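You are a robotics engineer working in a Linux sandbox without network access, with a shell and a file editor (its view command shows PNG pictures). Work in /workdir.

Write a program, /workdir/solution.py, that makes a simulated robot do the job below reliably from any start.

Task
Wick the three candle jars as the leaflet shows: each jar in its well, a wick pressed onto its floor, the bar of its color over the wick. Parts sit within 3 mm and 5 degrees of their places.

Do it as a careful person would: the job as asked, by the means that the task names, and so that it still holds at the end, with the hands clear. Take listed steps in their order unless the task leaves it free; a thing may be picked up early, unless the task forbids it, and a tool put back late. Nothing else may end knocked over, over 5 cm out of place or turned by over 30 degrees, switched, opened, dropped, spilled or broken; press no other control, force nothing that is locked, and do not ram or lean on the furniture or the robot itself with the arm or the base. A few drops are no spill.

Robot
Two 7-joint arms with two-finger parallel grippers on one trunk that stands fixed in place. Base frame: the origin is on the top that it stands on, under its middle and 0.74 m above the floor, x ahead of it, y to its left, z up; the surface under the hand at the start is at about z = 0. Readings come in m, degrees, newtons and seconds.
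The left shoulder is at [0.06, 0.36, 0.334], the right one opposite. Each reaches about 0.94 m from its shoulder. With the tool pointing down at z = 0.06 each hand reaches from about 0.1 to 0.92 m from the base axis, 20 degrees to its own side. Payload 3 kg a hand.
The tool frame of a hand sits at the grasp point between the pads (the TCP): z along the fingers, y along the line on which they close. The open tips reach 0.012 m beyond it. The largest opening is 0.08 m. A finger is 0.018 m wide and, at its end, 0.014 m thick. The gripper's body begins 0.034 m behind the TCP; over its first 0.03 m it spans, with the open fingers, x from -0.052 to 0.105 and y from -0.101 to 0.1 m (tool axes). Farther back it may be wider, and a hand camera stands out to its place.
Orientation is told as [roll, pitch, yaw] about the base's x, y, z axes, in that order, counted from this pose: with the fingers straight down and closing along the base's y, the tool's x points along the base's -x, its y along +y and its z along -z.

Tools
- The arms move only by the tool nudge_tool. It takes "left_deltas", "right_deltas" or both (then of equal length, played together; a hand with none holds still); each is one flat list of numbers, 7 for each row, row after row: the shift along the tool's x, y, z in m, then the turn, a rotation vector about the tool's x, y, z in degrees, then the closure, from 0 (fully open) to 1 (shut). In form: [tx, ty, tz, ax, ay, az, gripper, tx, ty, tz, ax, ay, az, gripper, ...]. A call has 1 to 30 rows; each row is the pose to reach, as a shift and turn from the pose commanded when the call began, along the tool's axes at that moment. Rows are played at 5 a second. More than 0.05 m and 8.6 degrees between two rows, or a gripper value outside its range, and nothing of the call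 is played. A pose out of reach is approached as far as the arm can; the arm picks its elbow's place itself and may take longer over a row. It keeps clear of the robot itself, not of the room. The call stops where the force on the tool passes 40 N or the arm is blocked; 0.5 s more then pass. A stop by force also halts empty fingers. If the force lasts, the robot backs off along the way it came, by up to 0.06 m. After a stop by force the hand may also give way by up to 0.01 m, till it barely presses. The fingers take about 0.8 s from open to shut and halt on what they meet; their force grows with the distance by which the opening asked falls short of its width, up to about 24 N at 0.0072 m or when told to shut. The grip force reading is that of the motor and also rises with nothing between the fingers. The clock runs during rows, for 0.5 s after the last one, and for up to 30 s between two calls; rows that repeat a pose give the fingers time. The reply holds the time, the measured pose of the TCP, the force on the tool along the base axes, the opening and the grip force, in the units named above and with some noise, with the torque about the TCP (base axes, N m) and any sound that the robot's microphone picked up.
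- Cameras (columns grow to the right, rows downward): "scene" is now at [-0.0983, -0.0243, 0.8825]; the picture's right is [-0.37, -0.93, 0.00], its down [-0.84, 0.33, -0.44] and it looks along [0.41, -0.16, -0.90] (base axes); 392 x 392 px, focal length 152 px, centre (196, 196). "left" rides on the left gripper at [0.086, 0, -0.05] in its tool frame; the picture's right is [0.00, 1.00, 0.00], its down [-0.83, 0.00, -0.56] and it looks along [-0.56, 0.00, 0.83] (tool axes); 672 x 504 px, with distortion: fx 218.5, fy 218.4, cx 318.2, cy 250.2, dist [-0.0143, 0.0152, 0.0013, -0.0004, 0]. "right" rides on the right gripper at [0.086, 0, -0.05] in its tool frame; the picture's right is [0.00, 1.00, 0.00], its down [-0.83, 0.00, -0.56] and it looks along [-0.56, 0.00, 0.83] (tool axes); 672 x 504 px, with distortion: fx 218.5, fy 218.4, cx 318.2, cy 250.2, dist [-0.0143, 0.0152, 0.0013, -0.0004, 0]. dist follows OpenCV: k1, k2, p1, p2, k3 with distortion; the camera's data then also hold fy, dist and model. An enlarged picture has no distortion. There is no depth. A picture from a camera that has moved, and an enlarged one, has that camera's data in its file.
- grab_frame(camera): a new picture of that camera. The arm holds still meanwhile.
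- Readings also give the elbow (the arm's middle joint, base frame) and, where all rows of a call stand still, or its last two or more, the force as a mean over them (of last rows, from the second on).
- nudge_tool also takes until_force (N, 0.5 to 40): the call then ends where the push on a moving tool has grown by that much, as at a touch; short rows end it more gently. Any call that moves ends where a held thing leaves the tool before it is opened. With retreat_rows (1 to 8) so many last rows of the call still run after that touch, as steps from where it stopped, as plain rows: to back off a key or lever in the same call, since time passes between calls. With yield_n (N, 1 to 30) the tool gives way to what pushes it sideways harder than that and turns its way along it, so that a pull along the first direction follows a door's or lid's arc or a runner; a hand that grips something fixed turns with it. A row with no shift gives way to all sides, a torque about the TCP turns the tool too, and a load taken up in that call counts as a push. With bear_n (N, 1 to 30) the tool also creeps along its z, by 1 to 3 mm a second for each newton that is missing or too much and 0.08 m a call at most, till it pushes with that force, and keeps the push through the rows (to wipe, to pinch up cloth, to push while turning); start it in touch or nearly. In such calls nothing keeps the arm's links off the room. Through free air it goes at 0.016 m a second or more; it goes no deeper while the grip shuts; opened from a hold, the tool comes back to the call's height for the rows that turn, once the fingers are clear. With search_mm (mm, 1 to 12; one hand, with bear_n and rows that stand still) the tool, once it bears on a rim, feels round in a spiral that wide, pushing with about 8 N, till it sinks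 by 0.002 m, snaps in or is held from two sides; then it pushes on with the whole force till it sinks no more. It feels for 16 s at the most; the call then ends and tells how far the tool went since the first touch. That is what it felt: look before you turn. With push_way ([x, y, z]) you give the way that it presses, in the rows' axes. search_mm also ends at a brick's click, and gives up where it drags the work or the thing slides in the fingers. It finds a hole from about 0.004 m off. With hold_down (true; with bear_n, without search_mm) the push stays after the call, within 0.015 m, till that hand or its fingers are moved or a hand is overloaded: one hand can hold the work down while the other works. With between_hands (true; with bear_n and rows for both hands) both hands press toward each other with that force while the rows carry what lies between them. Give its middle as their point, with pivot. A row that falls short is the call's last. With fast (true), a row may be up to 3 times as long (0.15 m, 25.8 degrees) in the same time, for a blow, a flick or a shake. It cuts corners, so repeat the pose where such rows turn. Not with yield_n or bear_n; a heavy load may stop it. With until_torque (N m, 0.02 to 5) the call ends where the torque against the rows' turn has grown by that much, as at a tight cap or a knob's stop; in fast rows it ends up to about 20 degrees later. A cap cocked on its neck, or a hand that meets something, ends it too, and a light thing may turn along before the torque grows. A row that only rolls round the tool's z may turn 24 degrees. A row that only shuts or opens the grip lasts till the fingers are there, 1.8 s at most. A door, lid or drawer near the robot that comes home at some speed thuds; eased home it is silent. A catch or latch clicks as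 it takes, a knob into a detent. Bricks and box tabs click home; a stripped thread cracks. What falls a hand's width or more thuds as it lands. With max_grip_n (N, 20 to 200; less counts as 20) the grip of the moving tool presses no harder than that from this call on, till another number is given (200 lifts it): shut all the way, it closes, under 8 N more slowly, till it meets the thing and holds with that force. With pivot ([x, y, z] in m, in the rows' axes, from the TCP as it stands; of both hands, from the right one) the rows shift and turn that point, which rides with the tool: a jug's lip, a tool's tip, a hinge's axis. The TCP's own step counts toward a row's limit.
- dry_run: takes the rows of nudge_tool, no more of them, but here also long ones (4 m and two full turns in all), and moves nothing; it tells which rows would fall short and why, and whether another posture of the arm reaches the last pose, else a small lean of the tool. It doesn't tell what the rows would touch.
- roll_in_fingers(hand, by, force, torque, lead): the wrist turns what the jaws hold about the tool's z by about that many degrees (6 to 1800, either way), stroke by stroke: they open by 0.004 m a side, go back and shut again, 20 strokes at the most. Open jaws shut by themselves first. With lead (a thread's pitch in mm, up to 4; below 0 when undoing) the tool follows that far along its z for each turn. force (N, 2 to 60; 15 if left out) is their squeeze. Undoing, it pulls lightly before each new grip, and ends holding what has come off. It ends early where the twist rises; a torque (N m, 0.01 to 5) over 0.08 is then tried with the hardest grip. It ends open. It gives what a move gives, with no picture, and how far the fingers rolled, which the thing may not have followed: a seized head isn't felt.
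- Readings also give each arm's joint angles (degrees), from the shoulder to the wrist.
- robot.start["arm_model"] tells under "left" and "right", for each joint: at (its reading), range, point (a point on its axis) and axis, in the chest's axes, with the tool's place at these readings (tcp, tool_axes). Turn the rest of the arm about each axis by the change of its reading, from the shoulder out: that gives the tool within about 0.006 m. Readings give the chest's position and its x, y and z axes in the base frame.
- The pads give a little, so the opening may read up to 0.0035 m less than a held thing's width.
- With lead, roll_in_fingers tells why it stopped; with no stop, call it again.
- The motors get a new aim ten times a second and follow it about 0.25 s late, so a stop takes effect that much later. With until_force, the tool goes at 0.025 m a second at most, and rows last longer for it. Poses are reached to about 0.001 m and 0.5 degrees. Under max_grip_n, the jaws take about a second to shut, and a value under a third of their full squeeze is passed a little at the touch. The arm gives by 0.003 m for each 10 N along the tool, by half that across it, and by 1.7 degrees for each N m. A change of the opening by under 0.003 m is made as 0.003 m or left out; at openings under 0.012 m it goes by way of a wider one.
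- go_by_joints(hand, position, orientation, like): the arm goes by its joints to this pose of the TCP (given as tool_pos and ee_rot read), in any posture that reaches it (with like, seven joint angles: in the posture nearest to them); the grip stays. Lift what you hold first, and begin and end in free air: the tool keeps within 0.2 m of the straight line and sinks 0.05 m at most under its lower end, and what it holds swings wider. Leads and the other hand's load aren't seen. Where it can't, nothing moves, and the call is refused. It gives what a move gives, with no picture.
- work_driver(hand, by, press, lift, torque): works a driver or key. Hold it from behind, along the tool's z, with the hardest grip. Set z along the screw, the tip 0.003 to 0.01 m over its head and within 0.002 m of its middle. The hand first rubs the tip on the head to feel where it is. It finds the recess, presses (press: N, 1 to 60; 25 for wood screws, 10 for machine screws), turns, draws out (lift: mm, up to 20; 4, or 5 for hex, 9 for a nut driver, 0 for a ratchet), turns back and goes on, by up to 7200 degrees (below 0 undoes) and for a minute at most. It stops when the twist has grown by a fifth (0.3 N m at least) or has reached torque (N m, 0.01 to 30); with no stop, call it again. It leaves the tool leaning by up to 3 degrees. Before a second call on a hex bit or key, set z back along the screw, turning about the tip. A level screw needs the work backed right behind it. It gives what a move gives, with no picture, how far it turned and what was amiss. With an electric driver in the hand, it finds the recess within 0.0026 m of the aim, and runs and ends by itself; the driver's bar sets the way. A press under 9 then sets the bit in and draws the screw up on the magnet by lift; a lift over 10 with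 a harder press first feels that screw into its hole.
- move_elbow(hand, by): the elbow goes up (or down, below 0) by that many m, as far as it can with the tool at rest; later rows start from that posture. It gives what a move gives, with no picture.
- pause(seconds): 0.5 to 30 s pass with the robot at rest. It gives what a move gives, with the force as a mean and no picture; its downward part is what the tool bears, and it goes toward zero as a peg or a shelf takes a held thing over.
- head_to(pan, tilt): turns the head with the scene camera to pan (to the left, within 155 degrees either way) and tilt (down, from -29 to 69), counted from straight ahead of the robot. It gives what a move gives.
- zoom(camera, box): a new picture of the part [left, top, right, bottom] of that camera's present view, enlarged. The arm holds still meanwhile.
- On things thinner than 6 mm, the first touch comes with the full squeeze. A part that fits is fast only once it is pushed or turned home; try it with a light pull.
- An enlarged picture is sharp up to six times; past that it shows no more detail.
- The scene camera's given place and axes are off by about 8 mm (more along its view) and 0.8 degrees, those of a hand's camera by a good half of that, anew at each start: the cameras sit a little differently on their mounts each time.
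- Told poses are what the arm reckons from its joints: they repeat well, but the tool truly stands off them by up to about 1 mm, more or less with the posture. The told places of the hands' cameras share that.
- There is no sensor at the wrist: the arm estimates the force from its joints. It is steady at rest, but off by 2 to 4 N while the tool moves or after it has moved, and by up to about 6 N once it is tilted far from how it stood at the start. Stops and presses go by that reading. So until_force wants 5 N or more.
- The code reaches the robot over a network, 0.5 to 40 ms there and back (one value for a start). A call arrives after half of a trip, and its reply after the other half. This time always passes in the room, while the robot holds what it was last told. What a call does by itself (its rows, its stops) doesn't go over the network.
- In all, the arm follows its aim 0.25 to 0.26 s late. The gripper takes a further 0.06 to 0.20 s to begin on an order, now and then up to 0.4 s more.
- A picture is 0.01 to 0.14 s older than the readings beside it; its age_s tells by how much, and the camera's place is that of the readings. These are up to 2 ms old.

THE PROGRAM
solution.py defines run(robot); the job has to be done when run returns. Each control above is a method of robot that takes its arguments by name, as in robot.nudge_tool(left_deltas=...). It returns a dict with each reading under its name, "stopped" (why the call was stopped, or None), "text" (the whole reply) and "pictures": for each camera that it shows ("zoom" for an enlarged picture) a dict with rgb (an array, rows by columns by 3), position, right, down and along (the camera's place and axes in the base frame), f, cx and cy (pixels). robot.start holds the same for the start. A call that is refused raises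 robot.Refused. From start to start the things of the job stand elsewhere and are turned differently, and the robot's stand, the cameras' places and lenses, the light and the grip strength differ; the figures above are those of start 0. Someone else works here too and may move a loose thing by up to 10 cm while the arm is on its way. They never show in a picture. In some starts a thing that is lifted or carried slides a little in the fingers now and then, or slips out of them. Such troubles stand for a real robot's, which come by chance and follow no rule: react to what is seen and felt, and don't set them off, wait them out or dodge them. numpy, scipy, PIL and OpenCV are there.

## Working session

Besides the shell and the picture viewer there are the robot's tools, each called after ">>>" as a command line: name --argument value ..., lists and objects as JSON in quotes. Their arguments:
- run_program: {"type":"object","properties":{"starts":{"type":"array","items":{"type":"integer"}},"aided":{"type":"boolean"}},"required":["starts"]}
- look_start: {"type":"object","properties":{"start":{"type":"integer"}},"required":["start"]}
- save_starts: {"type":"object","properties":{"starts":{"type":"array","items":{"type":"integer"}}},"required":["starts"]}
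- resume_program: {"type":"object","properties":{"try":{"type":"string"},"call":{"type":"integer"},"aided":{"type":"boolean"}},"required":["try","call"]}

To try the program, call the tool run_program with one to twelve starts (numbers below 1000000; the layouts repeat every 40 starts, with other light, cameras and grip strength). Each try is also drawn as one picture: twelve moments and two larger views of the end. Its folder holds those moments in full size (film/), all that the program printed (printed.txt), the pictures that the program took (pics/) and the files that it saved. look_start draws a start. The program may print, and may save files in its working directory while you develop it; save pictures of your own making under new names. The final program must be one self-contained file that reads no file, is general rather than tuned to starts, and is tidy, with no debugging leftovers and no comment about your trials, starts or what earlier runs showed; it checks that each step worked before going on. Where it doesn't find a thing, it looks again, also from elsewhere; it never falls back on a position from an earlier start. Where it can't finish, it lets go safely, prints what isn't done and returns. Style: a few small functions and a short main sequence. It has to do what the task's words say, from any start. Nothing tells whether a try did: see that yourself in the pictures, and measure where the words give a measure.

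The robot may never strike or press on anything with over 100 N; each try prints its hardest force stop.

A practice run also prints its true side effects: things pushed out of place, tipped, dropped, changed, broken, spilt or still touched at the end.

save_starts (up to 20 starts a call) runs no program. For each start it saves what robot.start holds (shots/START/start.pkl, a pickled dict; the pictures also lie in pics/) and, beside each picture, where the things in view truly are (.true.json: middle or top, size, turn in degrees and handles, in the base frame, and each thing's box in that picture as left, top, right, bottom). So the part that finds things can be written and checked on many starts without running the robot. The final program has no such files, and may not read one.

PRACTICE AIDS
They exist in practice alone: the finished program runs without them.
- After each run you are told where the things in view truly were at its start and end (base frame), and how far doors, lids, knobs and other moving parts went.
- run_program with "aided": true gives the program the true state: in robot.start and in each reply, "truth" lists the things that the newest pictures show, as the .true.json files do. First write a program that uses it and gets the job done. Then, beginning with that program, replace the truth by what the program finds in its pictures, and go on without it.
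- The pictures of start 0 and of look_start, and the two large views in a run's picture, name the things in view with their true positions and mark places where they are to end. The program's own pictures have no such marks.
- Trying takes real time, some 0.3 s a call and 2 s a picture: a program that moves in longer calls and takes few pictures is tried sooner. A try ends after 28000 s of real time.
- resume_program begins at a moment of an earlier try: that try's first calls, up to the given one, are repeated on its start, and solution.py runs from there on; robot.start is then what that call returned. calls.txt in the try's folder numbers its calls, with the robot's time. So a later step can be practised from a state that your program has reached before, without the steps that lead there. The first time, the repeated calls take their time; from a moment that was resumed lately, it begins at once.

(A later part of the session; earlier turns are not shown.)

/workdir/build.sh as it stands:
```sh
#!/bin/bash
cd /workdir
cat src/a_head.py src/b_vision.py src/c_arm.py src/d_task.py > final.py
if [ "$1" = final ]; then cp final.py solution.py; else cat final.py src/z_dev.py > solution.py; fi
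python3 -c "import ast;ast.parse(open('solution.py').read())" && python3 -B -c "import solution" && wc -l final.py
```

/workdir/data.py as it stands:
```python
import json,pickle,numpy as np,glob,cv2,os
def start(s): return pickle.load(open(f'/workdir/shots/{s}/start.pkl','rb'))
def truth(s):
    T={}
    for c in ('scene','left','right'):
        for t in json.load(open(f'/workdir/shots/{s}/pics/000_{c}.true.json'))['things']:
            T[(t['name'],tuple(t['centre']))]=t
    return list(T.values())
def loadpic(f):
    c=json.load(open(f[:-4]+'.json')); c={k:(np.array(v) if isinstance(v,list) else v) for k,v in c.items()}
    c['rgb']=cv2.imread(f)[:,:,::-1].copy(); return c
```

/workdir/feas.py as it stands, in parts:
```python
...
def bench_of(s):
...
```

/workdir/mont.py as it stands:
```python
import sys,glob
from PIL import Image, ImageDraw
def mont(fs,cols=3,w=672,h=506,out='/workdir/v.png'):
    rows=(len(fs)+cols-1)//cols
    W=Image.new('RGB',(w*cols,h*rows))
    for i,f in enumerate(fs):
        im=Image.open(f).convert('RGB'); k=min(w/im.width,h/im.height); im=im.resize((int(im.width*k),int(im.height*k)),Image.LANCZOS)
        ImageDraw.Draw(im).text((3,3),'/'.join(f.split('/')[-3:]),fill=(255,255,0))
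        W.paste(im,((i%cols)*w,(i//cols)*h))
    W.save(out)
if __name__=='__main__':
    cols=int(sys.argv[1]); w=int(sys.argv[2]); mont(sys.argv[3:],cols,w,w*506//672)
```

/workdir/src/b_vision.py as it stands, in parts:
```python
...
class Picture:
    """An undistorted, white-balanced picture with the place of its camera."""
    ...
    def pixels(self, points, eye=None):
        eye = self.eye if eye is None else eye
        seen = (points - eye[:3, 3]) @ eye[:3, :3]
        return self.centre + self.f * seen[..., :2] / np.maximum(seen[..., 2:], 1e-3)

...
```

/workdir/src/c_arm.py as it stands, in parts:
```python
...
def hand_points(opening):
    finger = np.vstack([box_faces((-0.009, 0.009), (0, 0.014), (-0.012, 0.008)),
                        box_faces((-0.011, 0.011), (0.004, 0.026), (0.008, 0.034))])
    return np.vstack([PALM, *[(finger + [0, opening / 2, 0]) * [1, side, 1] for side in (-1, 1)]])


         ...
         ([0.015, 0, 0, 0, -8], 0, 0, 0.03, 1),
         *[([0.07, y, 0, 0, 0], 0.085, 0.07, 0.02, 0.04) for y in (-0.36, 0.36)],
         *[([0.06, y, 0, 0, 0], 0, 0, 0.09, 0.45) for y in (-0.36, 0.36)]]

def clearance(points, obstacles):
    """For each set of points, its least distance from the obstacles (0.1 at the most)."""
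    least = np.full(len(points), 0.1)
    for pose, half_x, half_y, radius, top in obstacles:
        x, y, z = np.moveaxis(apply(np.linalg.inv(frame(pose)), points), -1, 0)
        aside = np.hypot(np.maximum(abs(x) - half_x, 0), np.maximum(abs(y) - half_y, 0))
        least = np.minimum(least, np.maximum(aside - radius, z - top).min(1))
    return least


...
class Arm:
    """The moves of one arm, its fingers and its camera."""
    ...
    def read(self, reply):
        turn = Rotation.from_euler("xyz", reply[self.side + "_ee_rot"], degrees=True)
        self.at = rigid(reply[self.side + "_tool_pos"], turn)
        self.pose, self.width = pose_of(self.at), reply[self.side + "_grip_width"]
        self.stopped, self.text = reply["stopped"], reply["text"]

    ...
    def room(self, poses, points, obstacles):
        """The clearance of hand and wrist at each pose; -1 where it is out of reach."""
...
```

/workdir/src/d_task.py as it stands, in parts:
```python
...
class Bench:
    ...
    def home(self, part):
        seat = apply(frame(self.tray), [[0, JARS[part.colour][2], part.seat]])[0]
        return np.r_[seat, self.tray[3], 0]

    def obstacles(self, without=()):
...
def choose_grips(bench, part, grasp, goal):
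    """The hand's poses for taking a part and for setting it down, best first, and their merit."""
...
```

View /workdir/v.png

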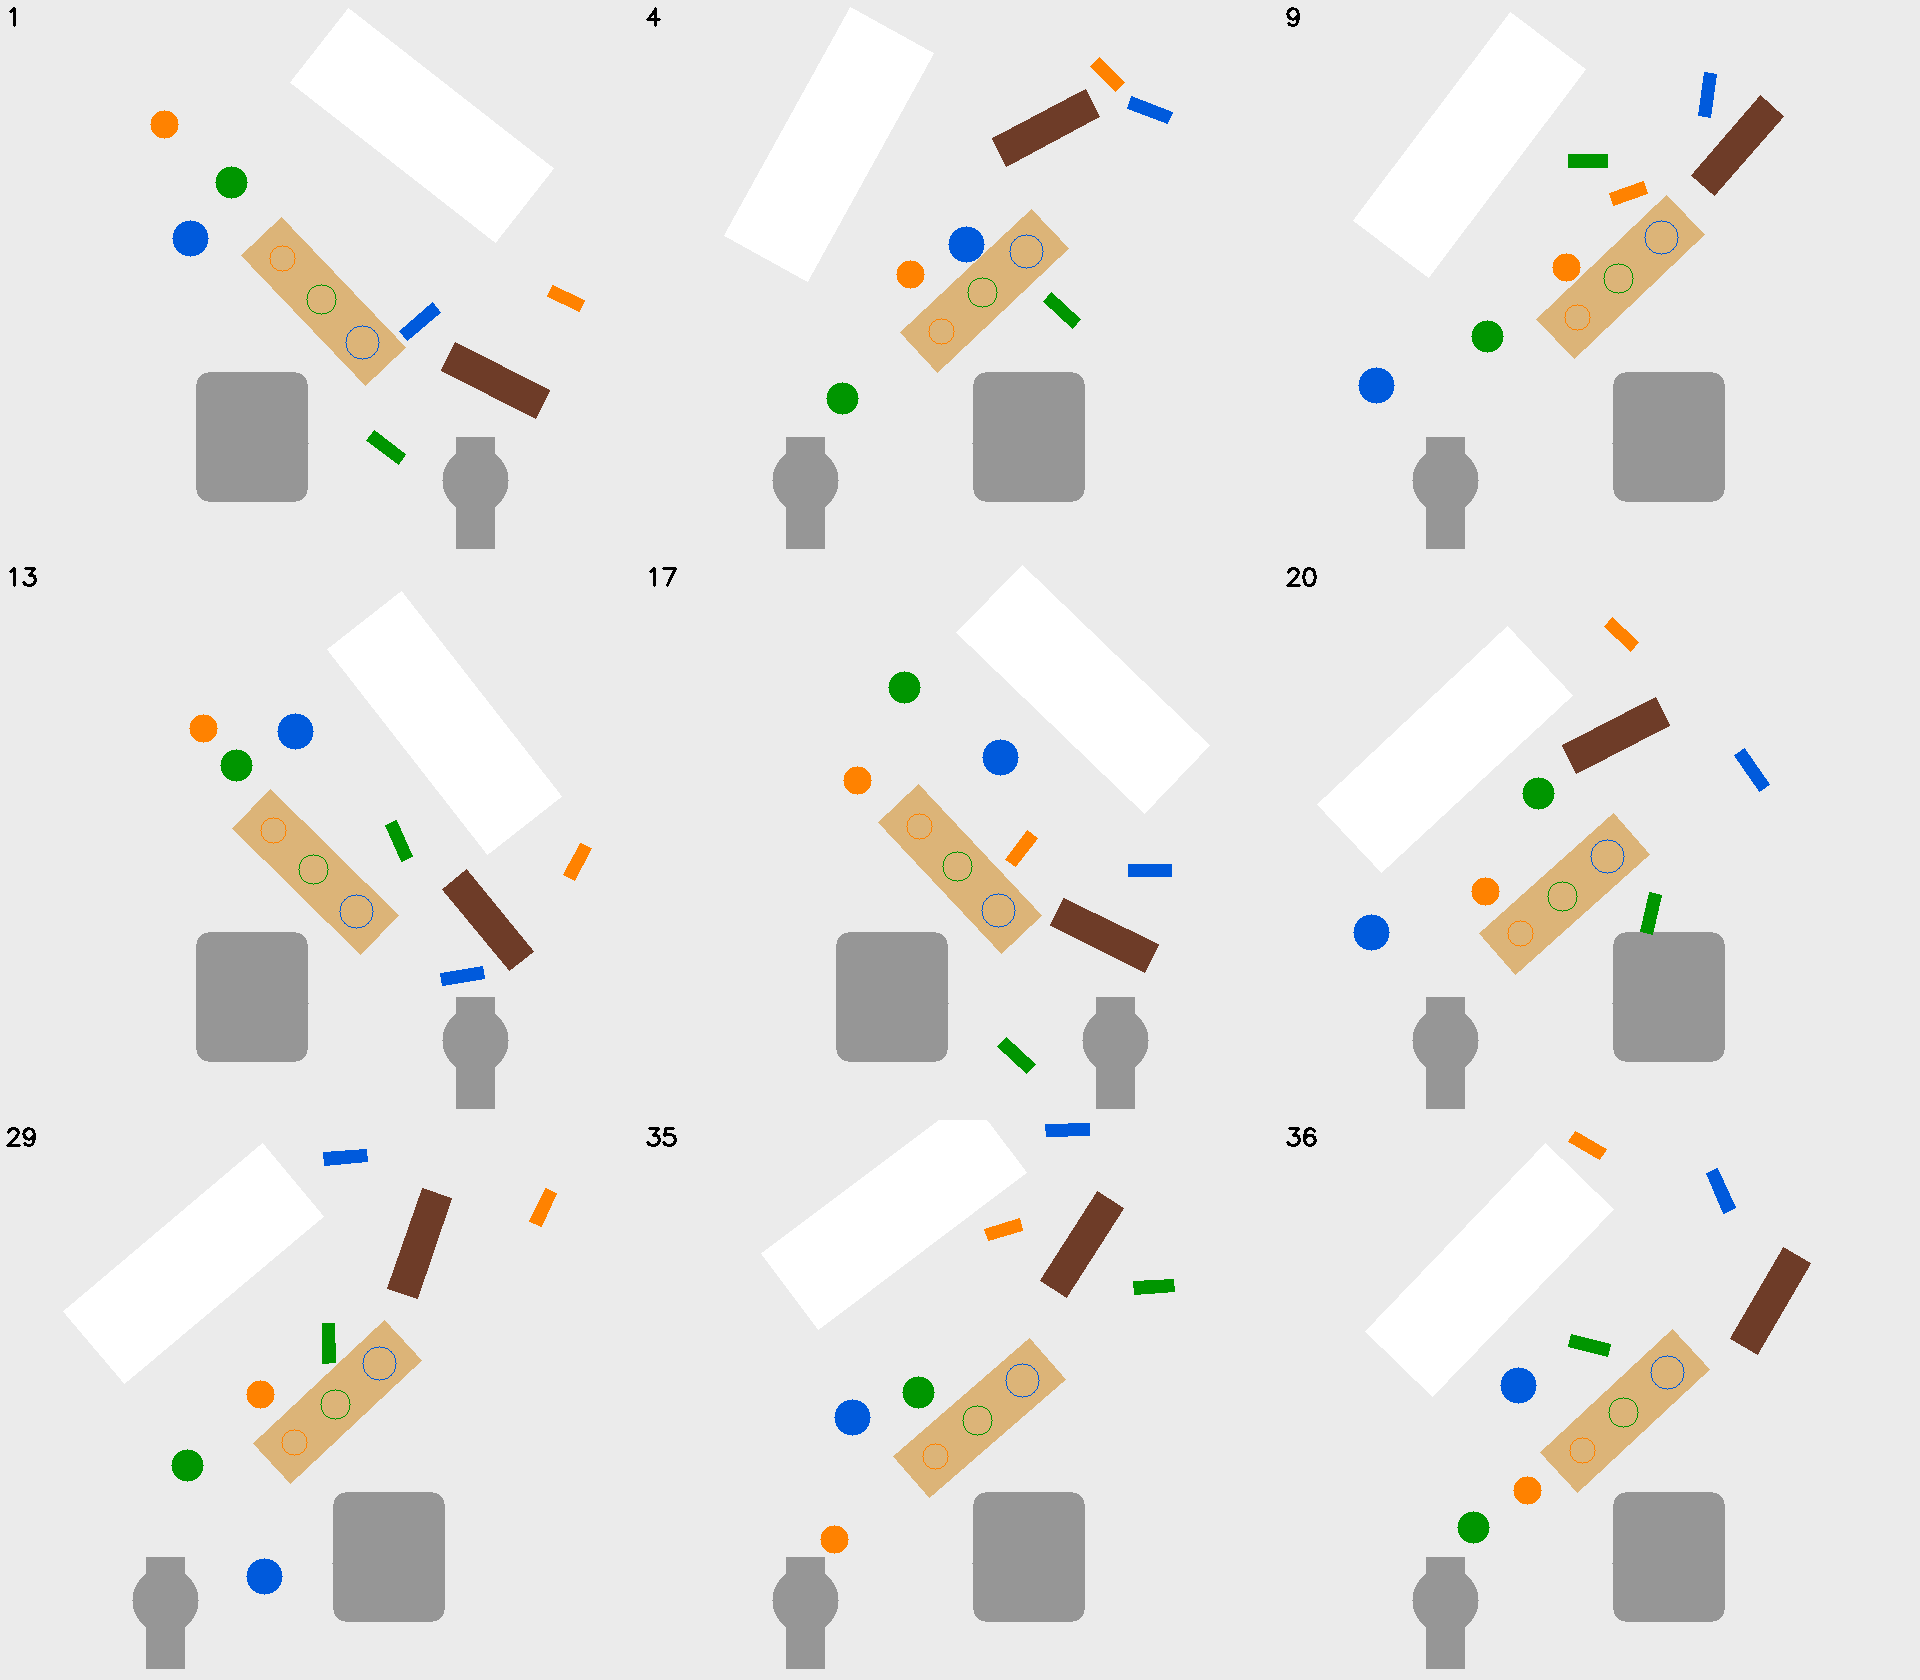

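```bash
cd /workdir && cat > t4.py <<'EOF'
from feas import *
ims=[]
for s,cam in ((20,'scene'),(20,'right'),(29,'scene'),(1,'scene'),(1,'left'),(4,'right')):
    d=start(s)['pictures'][cam]; p=Picture(d); sg=1 if s==1 else -1
    im=d['rgb'][:,:,::-1].copy(); k=5 if cam=='scene' else 2
    c=p.pixels(np.array([.1,.33*sg,.05])); h=300//k
    im=cv2.copyMakeBorder(im,400,400,400,400,0); x0,y0=(c-h).astype(int); im=cv2.resize(im[y0+400:y0+400+2*h,x0+400:x0+400+2*h],None,fx=k,fy=k,interpolation=cv2.INTER_CUBIC)
    for z in (0,):
        q=np.array([[-.035,.36*sg-.09,z],[.175,.36*sg-.09,z],[.175,.36*sg+.09,z],[-.035,.36*sg+.09,z]])
        cv2.polylines(im,[((p.pixels(q)-[x0,y0])*k).astype(np.int32)],True,(0,0,255),1)
    ims.append(im)
cv2.imwrite('v.png',np.vstack([np.hstack(ims[:3]),np.hstack(ims[3:])]))
EOF
python3 t4.py
```

```text
(no output)
```

View /workdir/v.png

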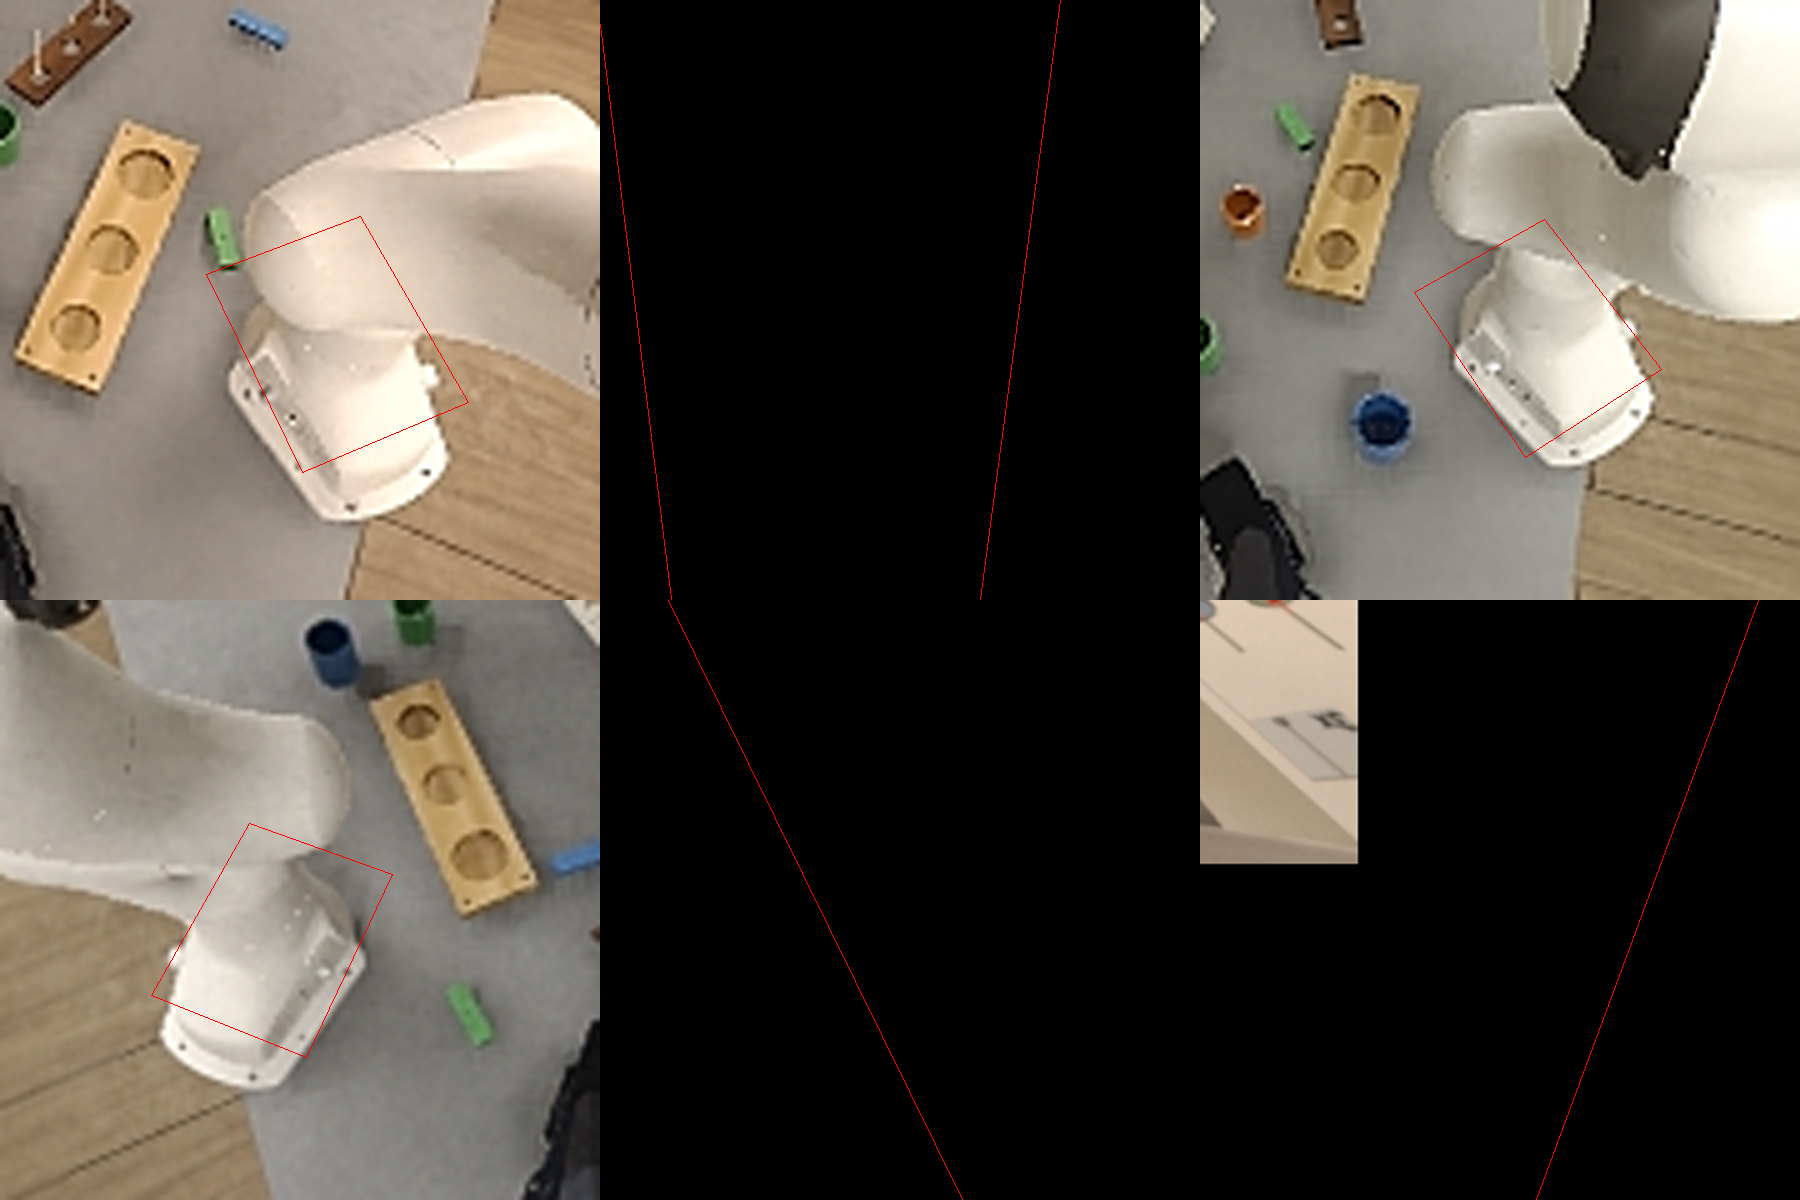

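```bash
cd /workdir && python3 - <<'EOF'
s=open('/workdir/src/c_arm.py').read()
old=s[s.index("         *[([0.07, y"):s.index("\n\ndef clearance")]
new='''         *[([0.01, y, 0, 0, 0], 0.09, 0.08, 0.02, 0.025) for y in (-0.36, 0.36)],
         *[([0.02, y, 0, 0, 0], 0.04, 0, 0.075, 0.15) for y in (-0.36, 0.36)],
         *[([0.06, y, 0, 0, 0], 0, 0, 0.075, 0.45) for y in (-0.36, 0.36)]]
'''
open('/workdir/src/c_arm.py','w').write(s.replace(old,new))
EOF
./build.sh; cat > t5.py <<'EOF'
from feas import *
import feas
def best(b,p,turns,tilts,opening,z=0.018,behind=(0.004,)):
    P=np.array([p.pose+[0,0,z,t,ti] for t in turns for ti in tilts for _ in behind]); yaw=np.radians(P[:,3]); P[:,:2]+=np.tile(behind,len(P)//len(behind))[:,None]*np.c_[np.cos(yaw),np.sin(yaw)]
    r=b.arm.room(P,hand_points(opening),b.obstacles([p])); i=r.argmax(); return f"{r[i]*1000:.0f}/{P[i,4]:.0f}/{P[i,3]-p.pose[3]:.0f}"
for s in range(40):
    try: b=bench_of(s)
    except KeyError as e: continue
    b0=bench_of(s); bf=bench_of(s)
    for p in b.jars:
        for q in b.jars:
            if q is not p: q.pose=b.home(q)
        p.pose=b0.jars[b.jars.index(p)].pose
        if choose_grips(b,p,p.grasps[0],b.home(p))[2]<.004: print(s,p.name,'jar problem')
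    for p in b.jars+b.wicks: p.pose=b.home(p); p.done=True
    far=Arm(b.robot,'left' if b.arm.side=='right' else 'right'); near=b.arm
    for i,p in enumerate(b.bars):
        m=choose_grips(b,p,p.grasps[0],b.home(p))[2]
        if m<=0.005:
            T=(0,15,30,39,48); D=[a+d for a in (90,270) for d in (-30,-15,15,30)]
            o=f"{s} {p.name} {m*1000:.0f} "
            for lab,bb,pp,arm in (('late',b,p,near),('early',b0,b0.bars[i],near),('far',b,p,far)):
                bb.arm=arm
                o+=f" | {lab} ends {best(bb,pp,(0,180),T,p.grasps[0].opening)} side {best(bb,pp,(90,270),T,.036,behind=(-.012,.004,.02))} diag {best(bb,pp,D,T,.048)}"
            b.arm=near; print(o)
        p.pose=b.home(p); p.done=True
EOF
python3 t5.py
```

```text
910 final.py
0 green bar -4  | late ends 3/15/180 side 27/0/90 diag 18/0/75 | early ends 9/39/180 side 27/0/90 diag 18/0/75 | far ends 8/30/180 side -5/0/270 diag -5/0/120
1 orange bar -6  | late ends 40/0/180 side 40/0/270 diag 40/0/60 | early ends 40/0/180 side 40/0/270 diag 40/0/60 | far ends 40/0/180 side 40/0/90 diag 40/0/60
1 green bar -8  | late ends -9/30/0 side -21/30/270 diag -13/30/255 | early ends -9/30/0 side -21/30/270 diag -13/30/255 | far ends 5/15/180 side 18/15/90 diag 17/15/75
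1 blue bar 0  | late ends 0/30/180 side 20/0/90 diag 20/30/300 | early ends 0/0/0 side 11/39/270 diag 20/30/300 | far ends -1/15/180 side 20/0/90 diag 20/30/300
4 orange bar 2  | late ends 3/0/180 side 12/0/90 diag 12/0/300 | early ends 3/0/180 side 10/39/90 diag 11/15/300 | far ends -1000/0/0 side -1000/0/90 diag -1000/0/60
4 green bar -20  | late ends -23/48/0 side -5/39/90 diag 32/48/300 | early ends 0/30/0 side 3/39/90 diag 32/48/300 | far ends -16/39/180 side -1000/0/90 diag -1000/0/60
5 green bar 2  | late ends 4/0/0 side 40/30/270 diag 23/15/255 | early ends -2/48/180 side 40/48/270 diag 22/30/255 | far ends -1000/0/0 side -1000/0/90 diag -1000/0/60
8 orange bar -0  | late ends 14/15/0 side 29/0/90 diag 23/15/105 | early ends 10/15/0 side 21/0/90 diag 21/15/105 | far ends -15/30/0 side -1000/0/90 diag 4/15/300
9 green bar -3  | late ends 25/15/180 side 31/0/90 diag 36/0/60 | early ends 20/15/180 side 27/15/270 diag 36/0/60 | far ends 24/15/180 side 30/15/270 diag 33/15/240
11 orange bar 4  | late ends 7/0/180 side 30/0/270 diag 28/0/105 | early ends 7/0/180 side 30/0/90 diag 30/0/60 | far ends 7/0/180 side 19/0/270 diag 24/0/285
11 green bar 5  | late ends 7/15/0 side 33/0/90 diag 36/0/120 | early ends 7/15/0 side 21/0/90 diag 24/0/120 | far ends 7/15/0 side 33/0/90 diag 34/0/75
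13 blue bar 0  | late ends 0/0/0 side -6/30/270 diag 0/30/120 | early ends 0/0/0 side -6/30/270 diag -1/15/120 | far ends 0/30/180 side -4/48/270 diag 0/30/240
15 blue bar 5  | late ends 5/39/180 side -1/0/90 diag -3/0/105 | early ends -13/0/180 side 0/0/90 diag 0/15/60 | far ends 4/30/180 side -1/0/90 diag -3/0/105
17 orange bar -11  | late ends -3/15/0 side 39/39/270 diag 26/39/255 | early ends 0/0/0 side 30/0/270 diag 26/15/285 | far ends -3/15/0 side 30/0/90 diag 21/0/75
17 green bar -17  | late ends -19/39/0 side 4/30/270 diag 4/30/240 | early ends -19/39/0 side 4/30/270 diag 4/30/240 | far ends 1/15/180 side 13/15/90 diag 16/15/105
20 green bar -20  | late ends -24/48/180 side -24/39/90 diag -12/39/120 | early ends 0/48/180 side 9/39/90 diag 3/48/75 | far ends -33/0/0 side -11/15/90 diag 0/30/120
21 orange bar -7  | late ends 25/0/0 side 37/0/270 diag 37/15/240 | early ends 25/0/0 side 37/0/270 diag 37/15/240 | far ends -1000/0/0 side -1000/0/90 diag -1000/0/60
24 green bar -49  | late ends -5/0/0 side 40/0/90 diag 40/39/240 | early ends -5/0/0 side 40/0/90 diag 40/39/255 | far ends -1000/0/0 side -1000/0/90 diag -1000/0/60
25 orange bar -0  | late ends 1/15/0 side 15/0/90 diag 14/15/105 | early ends 12/0/0 side 7/15/270 diag 14/0/255 | far ends 1/15/0 side 15/0/90 diag 14/15/105
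27 orange bar 1  | late ends 4/15/0 side 36/0/270 diag 37/0/285 | early ends 4/15/0 side 12/30/270 diag 26/15/240 | far ends 4/15/0 side -1000/0/90 diag -1000/0/60
27 green bar -51  | late ends 20/0/180 side 40/15/90 diag 40/15/105 | early ends 20/0/180 side 40/15/90 diag 40/15/105 | far ends -1000/0/0 side -1000/0/90 diag -1000/0/60
27 blue bar -3  | late ends -5/0/0 side 38/0/270 diag 32/0/240 | early ends -5/0/0 side 16/30/90 diag 19/0/300 | far ends -1000/0/0 side -1000/0/90 diag -1000/0/60
29 blue jar jar problem
29 green bar -1  | late ends -1/48/0 side 18/39/270 diag 17/39/300 | early ends 0/0/0 side 18/39/270 diag 17/39/300 | far ends -15/0/180 side 12/15/270 diag 9/30/285
29 blue bar -3  | late ends -5/0/0 side 34/0/270 diag 29/48/75 | early ends -5/0/0 side 34/0/270 diag 22/39/120 | far ends -1000/0/0 side -1000/0/90 diag -1000/0/60
30 orange bar -8  | late ends -9/39/180 side 24/0/270 diag 14/30/105 | early ends 1/15/0 side -0/39/90 diag 9/30/60 | far ends -9/39/180 side 24/0/270 diag 13/0/285
33 blue bar -14  | late ends -8/15/180 side 40/30/90 diag 40/39/75 | early ends 21/15/180 side 40/30/90 diag 40/39/75 | far ends -1000/0/0 side -1000/0/90 diag -19/30/300
34 green bar -17  | late ends -19/39/180 side 7/30/270 diag 14/39/285 | early ends -19/39/180 side 7/30/270 diag 14/39/285 | far ends -1/48/0 side -4/15/90 diag -6/15/75
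35 orange bar -1  | late ends 11/0/180 side -5/0/90 diag 14/39/60 | early ends 11/0/180 side -5/0/90 diag 5/30/60 | far ends -1000/0/0 side -1000/0/90 diag -5/39/300
35 blue bar -3  | late ends -3/15/180 side 38/0/270 diag 32/0/255 | early ends -3/15/180 side 34/0/270 diag 32/0/255 | far ends -1000/0/0 side -1000/0/90 diag -1000/0/60
36 orange bar -5  | late ends -5/30/180 side -9/0/270 diag -5/15/60 | early ends -5/30/180 side -9/0/270 diag -5/15/60 | far ends -1000/0/0 side -1000/0/90 diag -1000/0/60
38 blue bar -4  | late ends -5/0/0 side 40/0/270 diag 31/0/255 | early ends -5/0/0 side 12/0/270 diag 29/0/240 | far ends -5/0/0 side 40/0/270 diag 31/0/255
39 orange bar 2  | late ends 6/15/180 side 32/0/90 diag 36/0/60 | early ends -5/39/0 side 21/30/90 diag 19/0/120 | far ends 6/15/180 side 32/0/90 diag 36/0/60
```

>>> run_program --starts '[7]' --aided true

```text
start 7: the program ran to its end; ended at 154 s after 121 calls; force stops 0; side effects: none; picture: runs/011_start7/film.png
truly, at the start (base frame, m): orange candle jar middle [0.248, -0.099, 0.023], turned -118.0 degrees; orange centering bar middle [0.48, -0.232, 0.008], turned -112.0 degrees; green candle jar middle [0.158, 0.034, 0.029], turned -87.0 degrees; green centering bar middle [0.378, -0.555, 0.008], turned 167.0 degrees; blue candle jar middle [0.025, -0.166, 0.035], turned -77.0 degrees; blue centering bar middle [0.358, -0.157, 0.008], turned 88.0 degrees; wick middle [0.537, -0.446, 0.052], turned -18.0 degrees; wick middle [0.589, -0.463, 0.052], turned -18.0 degrees; wick middle [0.642, -0.48, 0.052], turned -18.0 degrees; leaflet middle [0.493, 0.038, 0.133], turned -31.0 degrees; wick holder middle [0.589, -0.463, 0.007], turned -18.0 degrees
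truly, at the end (base frame, m): orange candle jar middle [0.238, -0.221, 0.033], turned -133.0 degrees; orange centering bar middle [0.48, -0.232, 0.008], turned -112.0 degrees; green candle jar middle [0.302, -0.285, 0.039], turned -147.0 degrees; green centering bar middle [0.378, -0.555, 0.008], turned 167.0 degrees; blue candle jar middle [0.025, -0.166, 0.035], turned -77.0 degrees; blue centering bar middle [0.358, -0.157, 0.008], turned 88.0 degrees; wick middle [0.537, -0.446, 0.052], turned -18.0 degrees; wick middle [0.589, -0.463, 0.052], turned -18.0 degrees; wick middle [0.642, -0.48, 0.052], turned -18.0 degrees
5.     30.    ] polar [ 0.406  75.9372  0.048  -0.9372 30.    ] merit 0.015999861214116822
[72 90s] taken green jar [0.1585 0.0331 0.     0.     0.    ] score 0.81 err [ 0.5 -0.9 -0.5] truetilt 0 w 0.0506 hold [  0.0236   0.      -0.0413   0.1732 -30.0005]
[75 95s] hold slide [ 0.0012  0.     -0.0015  0.     -0.5   ] score 0.91 err [ 0.  -0.3 -2.2] truetilt 0 at [ 0.3023 -0.2844  0.0864 15.05   30.    ]
[78 96s] hold slide [ 0.0002  0.     -0.      0.      0.    ] score 0.93 err [-0.2 -0.1 -1.9] truetilt 1 at [ 0.3012 -0.2843  0.0757 15.0489 30.7   ]
[81 101s]   nudge {'until_force': 6} [0.3019, -0.2845, 0.0578] [0.0, 30.7, 15.1] w 0.0506 F [0.0, 0.5, 0.5] [] stopped in row 6 (right hand): the force on the tool changed by as much as was asked; the commanded pose now l
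[81 101s] seated, off mm [ 0.2  0.4 -1.3]
[84 103s] HOME green jar off mm [-0.6  0.   0.   0. ] score 0.95 err [ 0.2  0.3 -0.5] truetilt 0
Trying again: the arm finds no clear way.
[89 110s] survey leaflet [ 0.5575 -0.025   0.     58.5938  0.    ] | blue jar err [ 1.7  0.2 -0.5] truetilt 0 | blue bar err [-2.2  0.7 -0.5] yaw -0.4 truetilt 0
Trying again: the arm finds no clear way.
[94 117s] survey leaflet [ 0.5575 -0.025   0.     58.5938  0.    ] | blue jar err [ 1.5  0.1 -0.5] truetilt 0 | blue bar err [-2.3  0.8 -0.5] yaw -0.9 truetilt 0
Trying again: the arm finds no clear way.
[99 124s] survey leaflet [ 0.5575 -0.025   0.     58.5938  0.    ] | blue jar err [ 1.5  0.1 -0.5] truetilt 0 | blue bar err [-2.   0.6 -0.5] yaw -0.5 truetilt 0
Trying again: the arm finds no clear way.
[104 130s] survey leaflet [ 0.5575 -0.025   0.     58.5938  0.    ] | blue jar err [ 1.   0.1 -0.5] truetilt 0 | blue bar err [-3.1  0.7 -0.5] yaw -0.2 truetilt 0
Trying again: the arm finds no clear way.
[109 137s] survey leaflet [ 0.5575 -0.025   0.     58.5938  0.    ] | blue jar err [ 1.6  0.3 -0.5] truetilt 0 | blue bar err [-2.1  0.9 -0.5] yaw 0.1 truetilt 0
Trying again: the arm finds no clear way.
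[114 144s] survey leaflet [ 0.5575 -0.025   0.     58.5938  0.    ] | blue jar err [ 1.8  0.3 -0.5] truetilt 0 | blue bar err [-2.1  0.7 -0.5] yaw -0.7 truetilt 0
Trying again: the arm finds no clear way.
[119 151s] survey leaflet [ 0.5575 -0.025   0.     58.5938  0.    ] | blue jar err [ 1.6  0.4 -0.5] truetilt 0 | blue bar err [-1.7  1.  -0.5] yaw -0.4 truetilt 0
Stopped: too many mishaps. Not done: blue jar, orange wick, green wick, blue wick, orange bar, green bar, blue bar
[121 154s] end real 269 s, cpu 39 s
```

```bash
cd /workdir && cut -c1-330 runs/011_start7/printed.txt | head -30; ls runs/011_start7 runs/011_start7/pics | head -20
```

```text
[5 6s] tray (array([ 0.3265, -0.2954,  0.    , 44.    ,  0.    ]), np.float32(0.5283388)) leaflet (array([ 0.5575, -0.025 ,  0.    , 58.5938,  0.    ]), np.float32(0.58415407))
[14 16s] calib [ 0.0053 -0.0034 -0.002 ] [-0.2581  0.1377  0.1838] tray [ 0.3057 -0.2883  0.     45.1679  0.    ] res mm [0.1 0.2 0.2 0.2 0.1 0.  0.  0.  0.1 0.1 0.1]
[17 19s] survey leaflet [ 0.5575 -0.025   0.     58.5938  0.    ] | orange jar err [ 0.5  1.  -0.5] truetilt 0 | green jar err [ 0.2  0.3 -0.5] truetilt 0 | orange bar err [-2.6  3.8 -0.5] yaw -2.8 truetilt 0 | blue bar err [-0.7  1.2 -0.5] yaw -1.2 truetilt 0
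[20 24s] survey leaflet [ 0.5575 -0.025   0.     58.5938  0.    ] | orange jar err [ 0.6 -0.5 -0.5] truetilt 0 | green jar err [ 0.6 -1.4 -0.5] truetilt 0 | orange bar err [-0.1  2.7 -0.5] yaw -0.0 truetilt 0 | green bar err [ 2.   4.  -0.5] yaw 1.5 truetilt 0 | blue bar err [ 1.3 -0.2 -0.5] yaw -0.3 truetilt 0
[23 29s] survey leaflet [ 0.5575 -0.025   0.     58.5938  0.    ] | orange wick err [ 0.2 -0.4 -0.8] truetilt 0 | green wick err [ 0.9 -0.3 -0.8] truetilt 0 | blue wick err [ 0.4  0.2 -0.8] truetilt 0 | orange bar err [ 0.7 -0.7 -0.5] yaw -0.6 truetilt 0 | green bar err [ 1.6  1.2 -0.5] yaw -0.4 truetilt 0
[26 33s] survey leaflet [ 0.5575 -0.025   0.     58.5938  0.    ] | orange wick err [ 0.3  0.7 -0.8] truetilt 0 | green wick err [ 0.9  0.7 -0.8] truetilt 0 | blue wick err [ 0.5  0.9 -0.8] truetilt 0 | orange bar err [-0.5 -0.7 -0.5] yaw 0.1 truetilt 0 | green bar err [ 0.5  0.8 -0.5] yaw -0.4 truetilt 0 | blue bar err [-0.1 -2
[29 38s] survey leaflet [ 0.5575 -0.025   0.     58.5938  0.    ] | orange bar err [ 2.3 -0.5 -0.5] yaw 0.8 truetilt 0
[33 45s] survey leaflet [ 0.5575 -0.025   0.     58.5938  0.    ] | orange jar err [-1.   0.2 -0.5] truetilt 0 | green jar err [ 0.1  1.3 -0.5] truetilt 0 | blue bar err [-0.7  2.4 -0.5] yaw -1.6 truetilt 0
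[36 49s] survey leaflet [ 0.5575 -0.025   0.     58.5938  0.    ] | green jar err [ 0.3  1.2 -0.5] truetilt 0 | blue jar err [ 0.9  0.7 -0.5] truetilt 0 | orange bar err [-2.3  4.  -0.5] yaw -1.3 truetilt 0 | blue bar err [-1.3  1.4 -0.5] yaw -1.3 truetilt 0
[42 57s] calib [ 0.0047 -0.0028 -0.0016] [-0.1277  0.2128  0.2916] tray [ 0.3058 -0.2883  0.     45.0846  0.    ] res mm [0.1 0.2 0.1 0.3 0.2 0.1 0.1 0.1 0.2 0.2 0.2 0.2 0.1 0.3 0.2 0.4 0.  0. ]
[42 57s] tray [  0.3058  -0.2883   0.     225.0846   0.    ]
[45 60s] survey leaflet [ 0.5575 -0.025   0.     58.5938  0.    ] | orange jar err [ 0.6 -0.4 -0.5] truetilt 0 | blue bar err [-0.9  0.2 -0.5] yaw -0.6 truetilt 0
[45 60s] grip orange jar [ 0.2486 -0.0994  0.036  60.     30.    ] polar [ 0.3217 54.1011  0.036   5.8989 30.    ] merit 0.015994501247946488
[51 68s] taken orange jar [ 0.2481 -0.1002  0.      0.      0.    ] score 0.95 err [ 0.1 -1.2 -0.5] truetilt 0 w 0.0446 hold [  0.0179   0.      -0.0323  -0.0866 -30.0001]
[54 71s] hold slide [ 0.0004 -0.0004 -0.001   0.      0.    ] score 0.95 err [-0.6 -0.4 -1.5] truetilt 0 at [ 0.2384 -0.221   0.0739 44.95   30.    ]
[57 73s] hold slide [ 0.0004  0.0004 -0.      0.      0.    ] score 0.96 err [-0.4  0.1 -2. ] truetilt 0 at [ 0.2386 -0.221   0.0644 44.95   30.    ]
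[60 77s]   nudge {'until_force': 6} [0.238, -0.2212, 0.0467] [0.1, 30.0, 45.0] w 0.0446 F [0.2, 0.3, 0.4] [] stopped in row 5 (right hand): the force on the tool changed by as much as was asked; the commanded pose now l
[60 77s] seated, off mm [-0.4  0.1 -1.2]
[63 79s] HOME orange jar off mm [-0.6 -0.3  0.   0. ] score 0.94 err [ 0.5 -0.2 -0.5] truetilt 0
[66 83s] survey leaflet [ 0.5575 -0.025   0.     58.5938  0.    ] | green jar err [ 0.7 -0.1 -0.5] truetilt 0 | blue bar err [-2.7  1.4 -0.5] yaw -1.6 truetilt 0
[66 83s] grip green jar [ 0.1587  0.0339  0.048  75.     30.    ] polar [ 0.406  75.9372  0.048  -0.9372 30.    ] merit 0.015999861214116822
[72 90s] taken green jar [0.1585 0.0331 0.     0.     0.    ] score 0.81 err [ 0.5 -0.9 -0.5] truetilt 0 w 0.0506 hold [  0.0236   0.      -0.0413   0.1732 -30.0005]
[75 95s] hold slide [ 0.0012  0.     -0.0015  0.     -0.5   ] score 0.91 err [ 0.  -0.3 -2.2] truetilt 0 at [ 0.3023 -0.2844  0.0864 15.05   30.    ]
[78 96s] hold slide [ 0.0002  0.     -0.      0.      0.    ] score 0.93 err [-0.2 -0.1 -1.9] truetilt 1 at [ 0.3012 -0.2843  0.0757 15.0489 30.7   ]
[81 101s]   nudge {'until_force': 6} [0.3019, -0.2845, 0.0578] [0.0, 30.7, 15.1] w 0.0506 F [0.0, 0.5, 0.5] [] stopped in row 6 (right hand): the force on the tool changed by as much as was asked; the commanded pose now l
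[81 101s] seated, off mm [ 0.2  0.4 -1.3]
[84 103s] HOME green jar off mm [-0.6  0.   0.   0. ] score 0.95 err [ 0.2  0.3 -0.5] truetilt 0
Trying again: the arm finds no clear way.
[89 110s] survey leaflet [ 0.5575 -0.025   0.     58.5938  0.    ] | blue jar err [ 1.7  0.2 -0.5] truetilt 0 | blue bar err [-2.2  0.7 -0.5] yaw -0.4 truetilt 0
Trying again: the arm finds no clear way.
runs/011_start7:
calls.txt
film
film.png
pics
pics.pkl
printed.txt
solution.py

runs/011_start7/pics:
000_left.json
000_left.png
000_right.json
000_right.png
000_scene.json
000_scene.png
001_zoom.json
001_zoom.png
002_zoom.json
002_zoom.png
```

```bash
cd /workdir && ls runs/011_start7/pics | head -30 | tr '\n' ' '; python3 mont.py 3 640 runs/011_start7/pics/0{02,05,08,17,20,36}_zoom.png
```

```text
000_left.json 000_left.png 000_right.json 000_right.png 000_scene.json 000_scene.png 001_zoom.json 001_zoom.png 002_zoom.json 002_zoom.png 006_zoom.json 006_zoom.png 009_zoom.json 009_zoom.png 013_zoom.json 013_zoom.png 016_zoom.json 016_zoom.png 020_zoom.json 020_zoom.png 024_zoom.json 024_zoom.png 027_zoom.json 027_zoom.png 031_zoom.json 031_zoom.png 035_zoom.json 035_zoom.png 040_zoom.json 040_zoom.png Traceback (most recent call last):
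  File "/workdir/mont.py", line 12, in <module>
    cols=int(sys.argv[1]); w=int(sys.argv[2]); mont(sys.argv[3:],cols,w,w*506//672)
                                               ~~~~^^^^^^^^^^^^^^^^^^^^^^^^^^^^^^^^
  File "/workdir/mont.py", line 7, in mont
    im=Image.open(f).convert('RGB'); k=min(w/im.width,h/im.height); im=im.resize((int(im.width*k),int(im.height*k)),Image.LANCZOS)
       ~~~~~~~~~~^^^
    fp = builtins.open(filename, "rb")
FileNotFoundError: [Errno 2] No such file or directory: 'runs/011_start7/pics/005_zoom.png'
```

View /workdir/v.png

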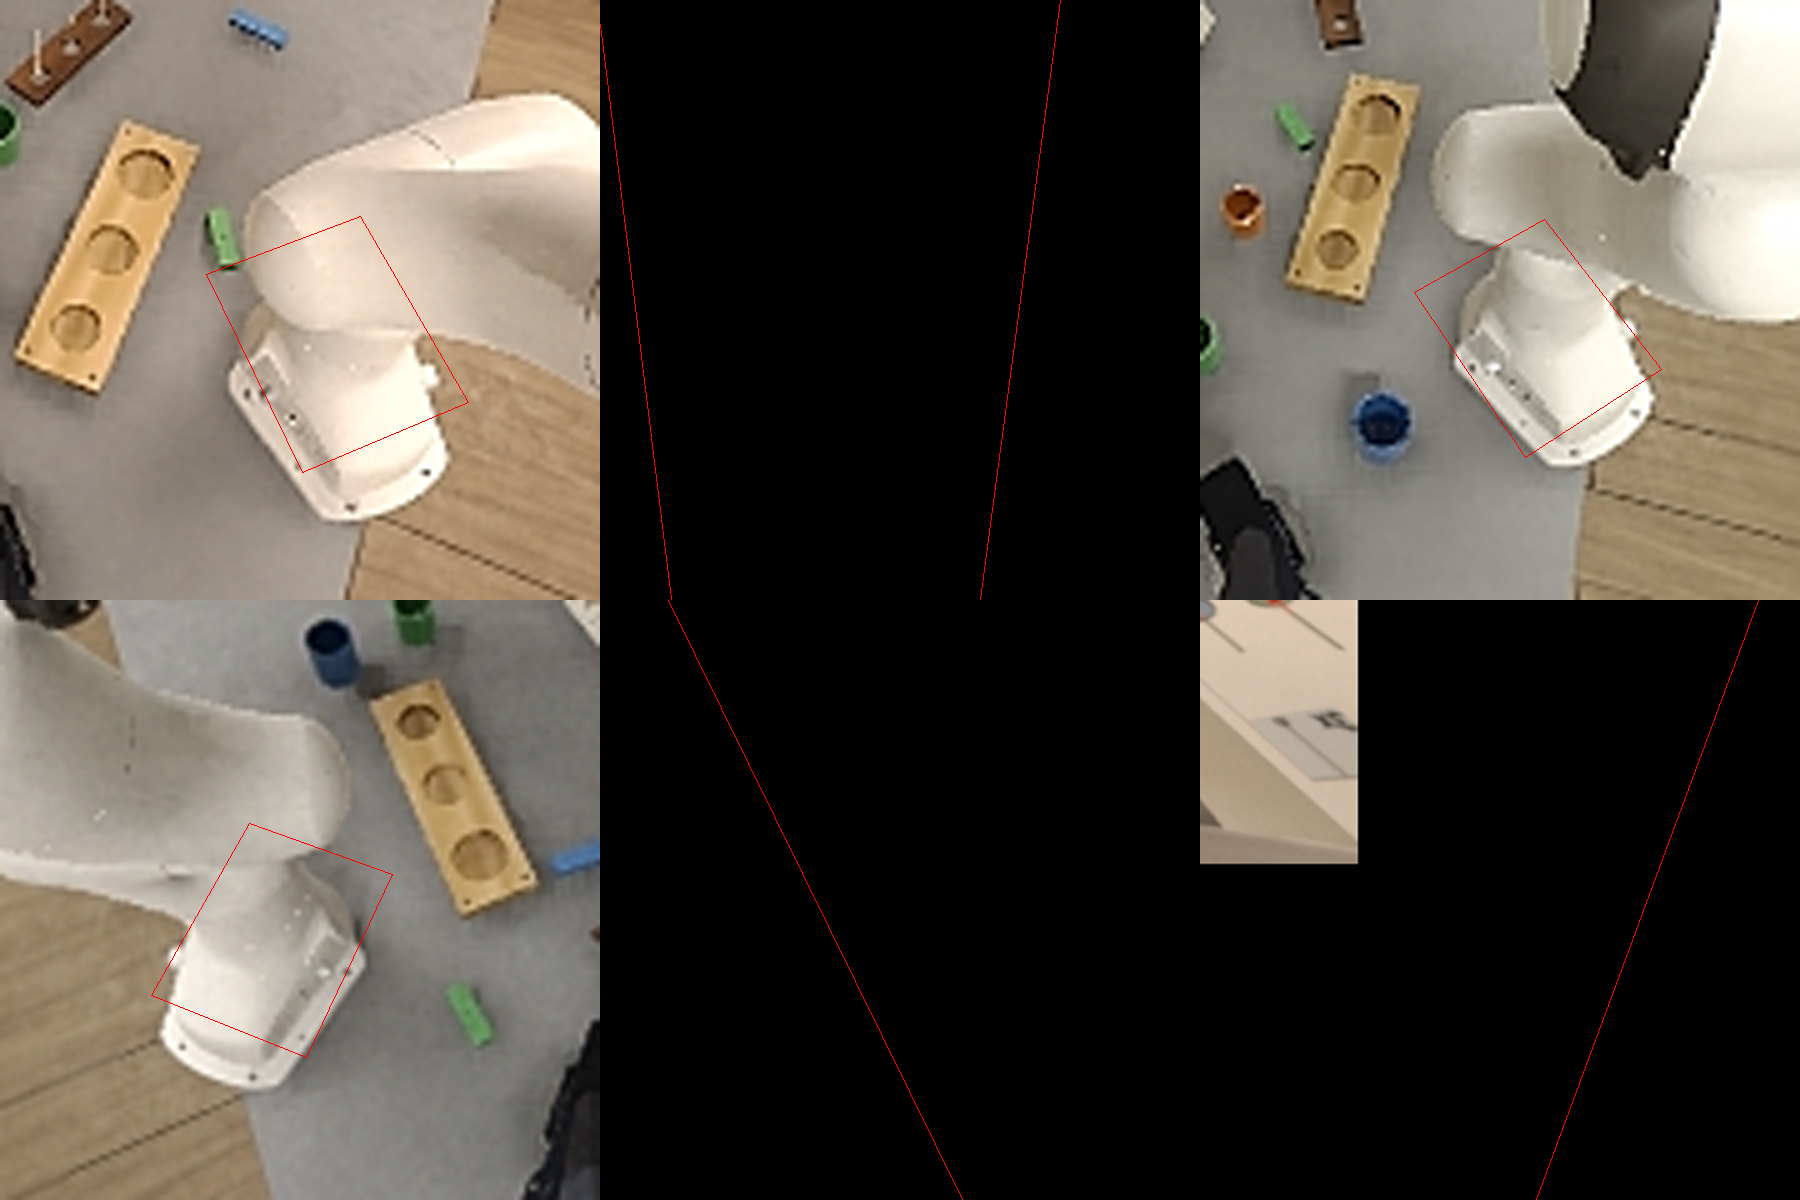

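```bash
cd /workdir && head -24 runs/011_start7/calls.txt | cut -c1-150; python3 mont.py 3 640 runs/011_start7/pics/0{02,06,09,20,24,40}_zoom.png
```

```text
1 0.1 s zoom
2 0.1 s zoom
3 2.6 s nudge_tool
4 5.7 s nudge_tool
5 5.7 s zoom
6 6.6 s dry_run
7 9.5 s nudge_tool
8 9.5 s zoom
9 9.8 s dry_run
10 12.9 s nudge_tool
11 13.0 s zoom
12 13.2 s dry_run
13 16.2 s nudge_tool
14 16.2 s zoom
15 16.4 s dry_run
16 19.4 s nudge_tool
17 19.4 s zoom
18 21.0 s dry_run
19 24.5 s nudge_tool
20 24.6 s zoom
21 25.5 s dry_run
22 29.0 s nudge_tool
23 29.0 s zoom
24 29.8 s dry_run
```

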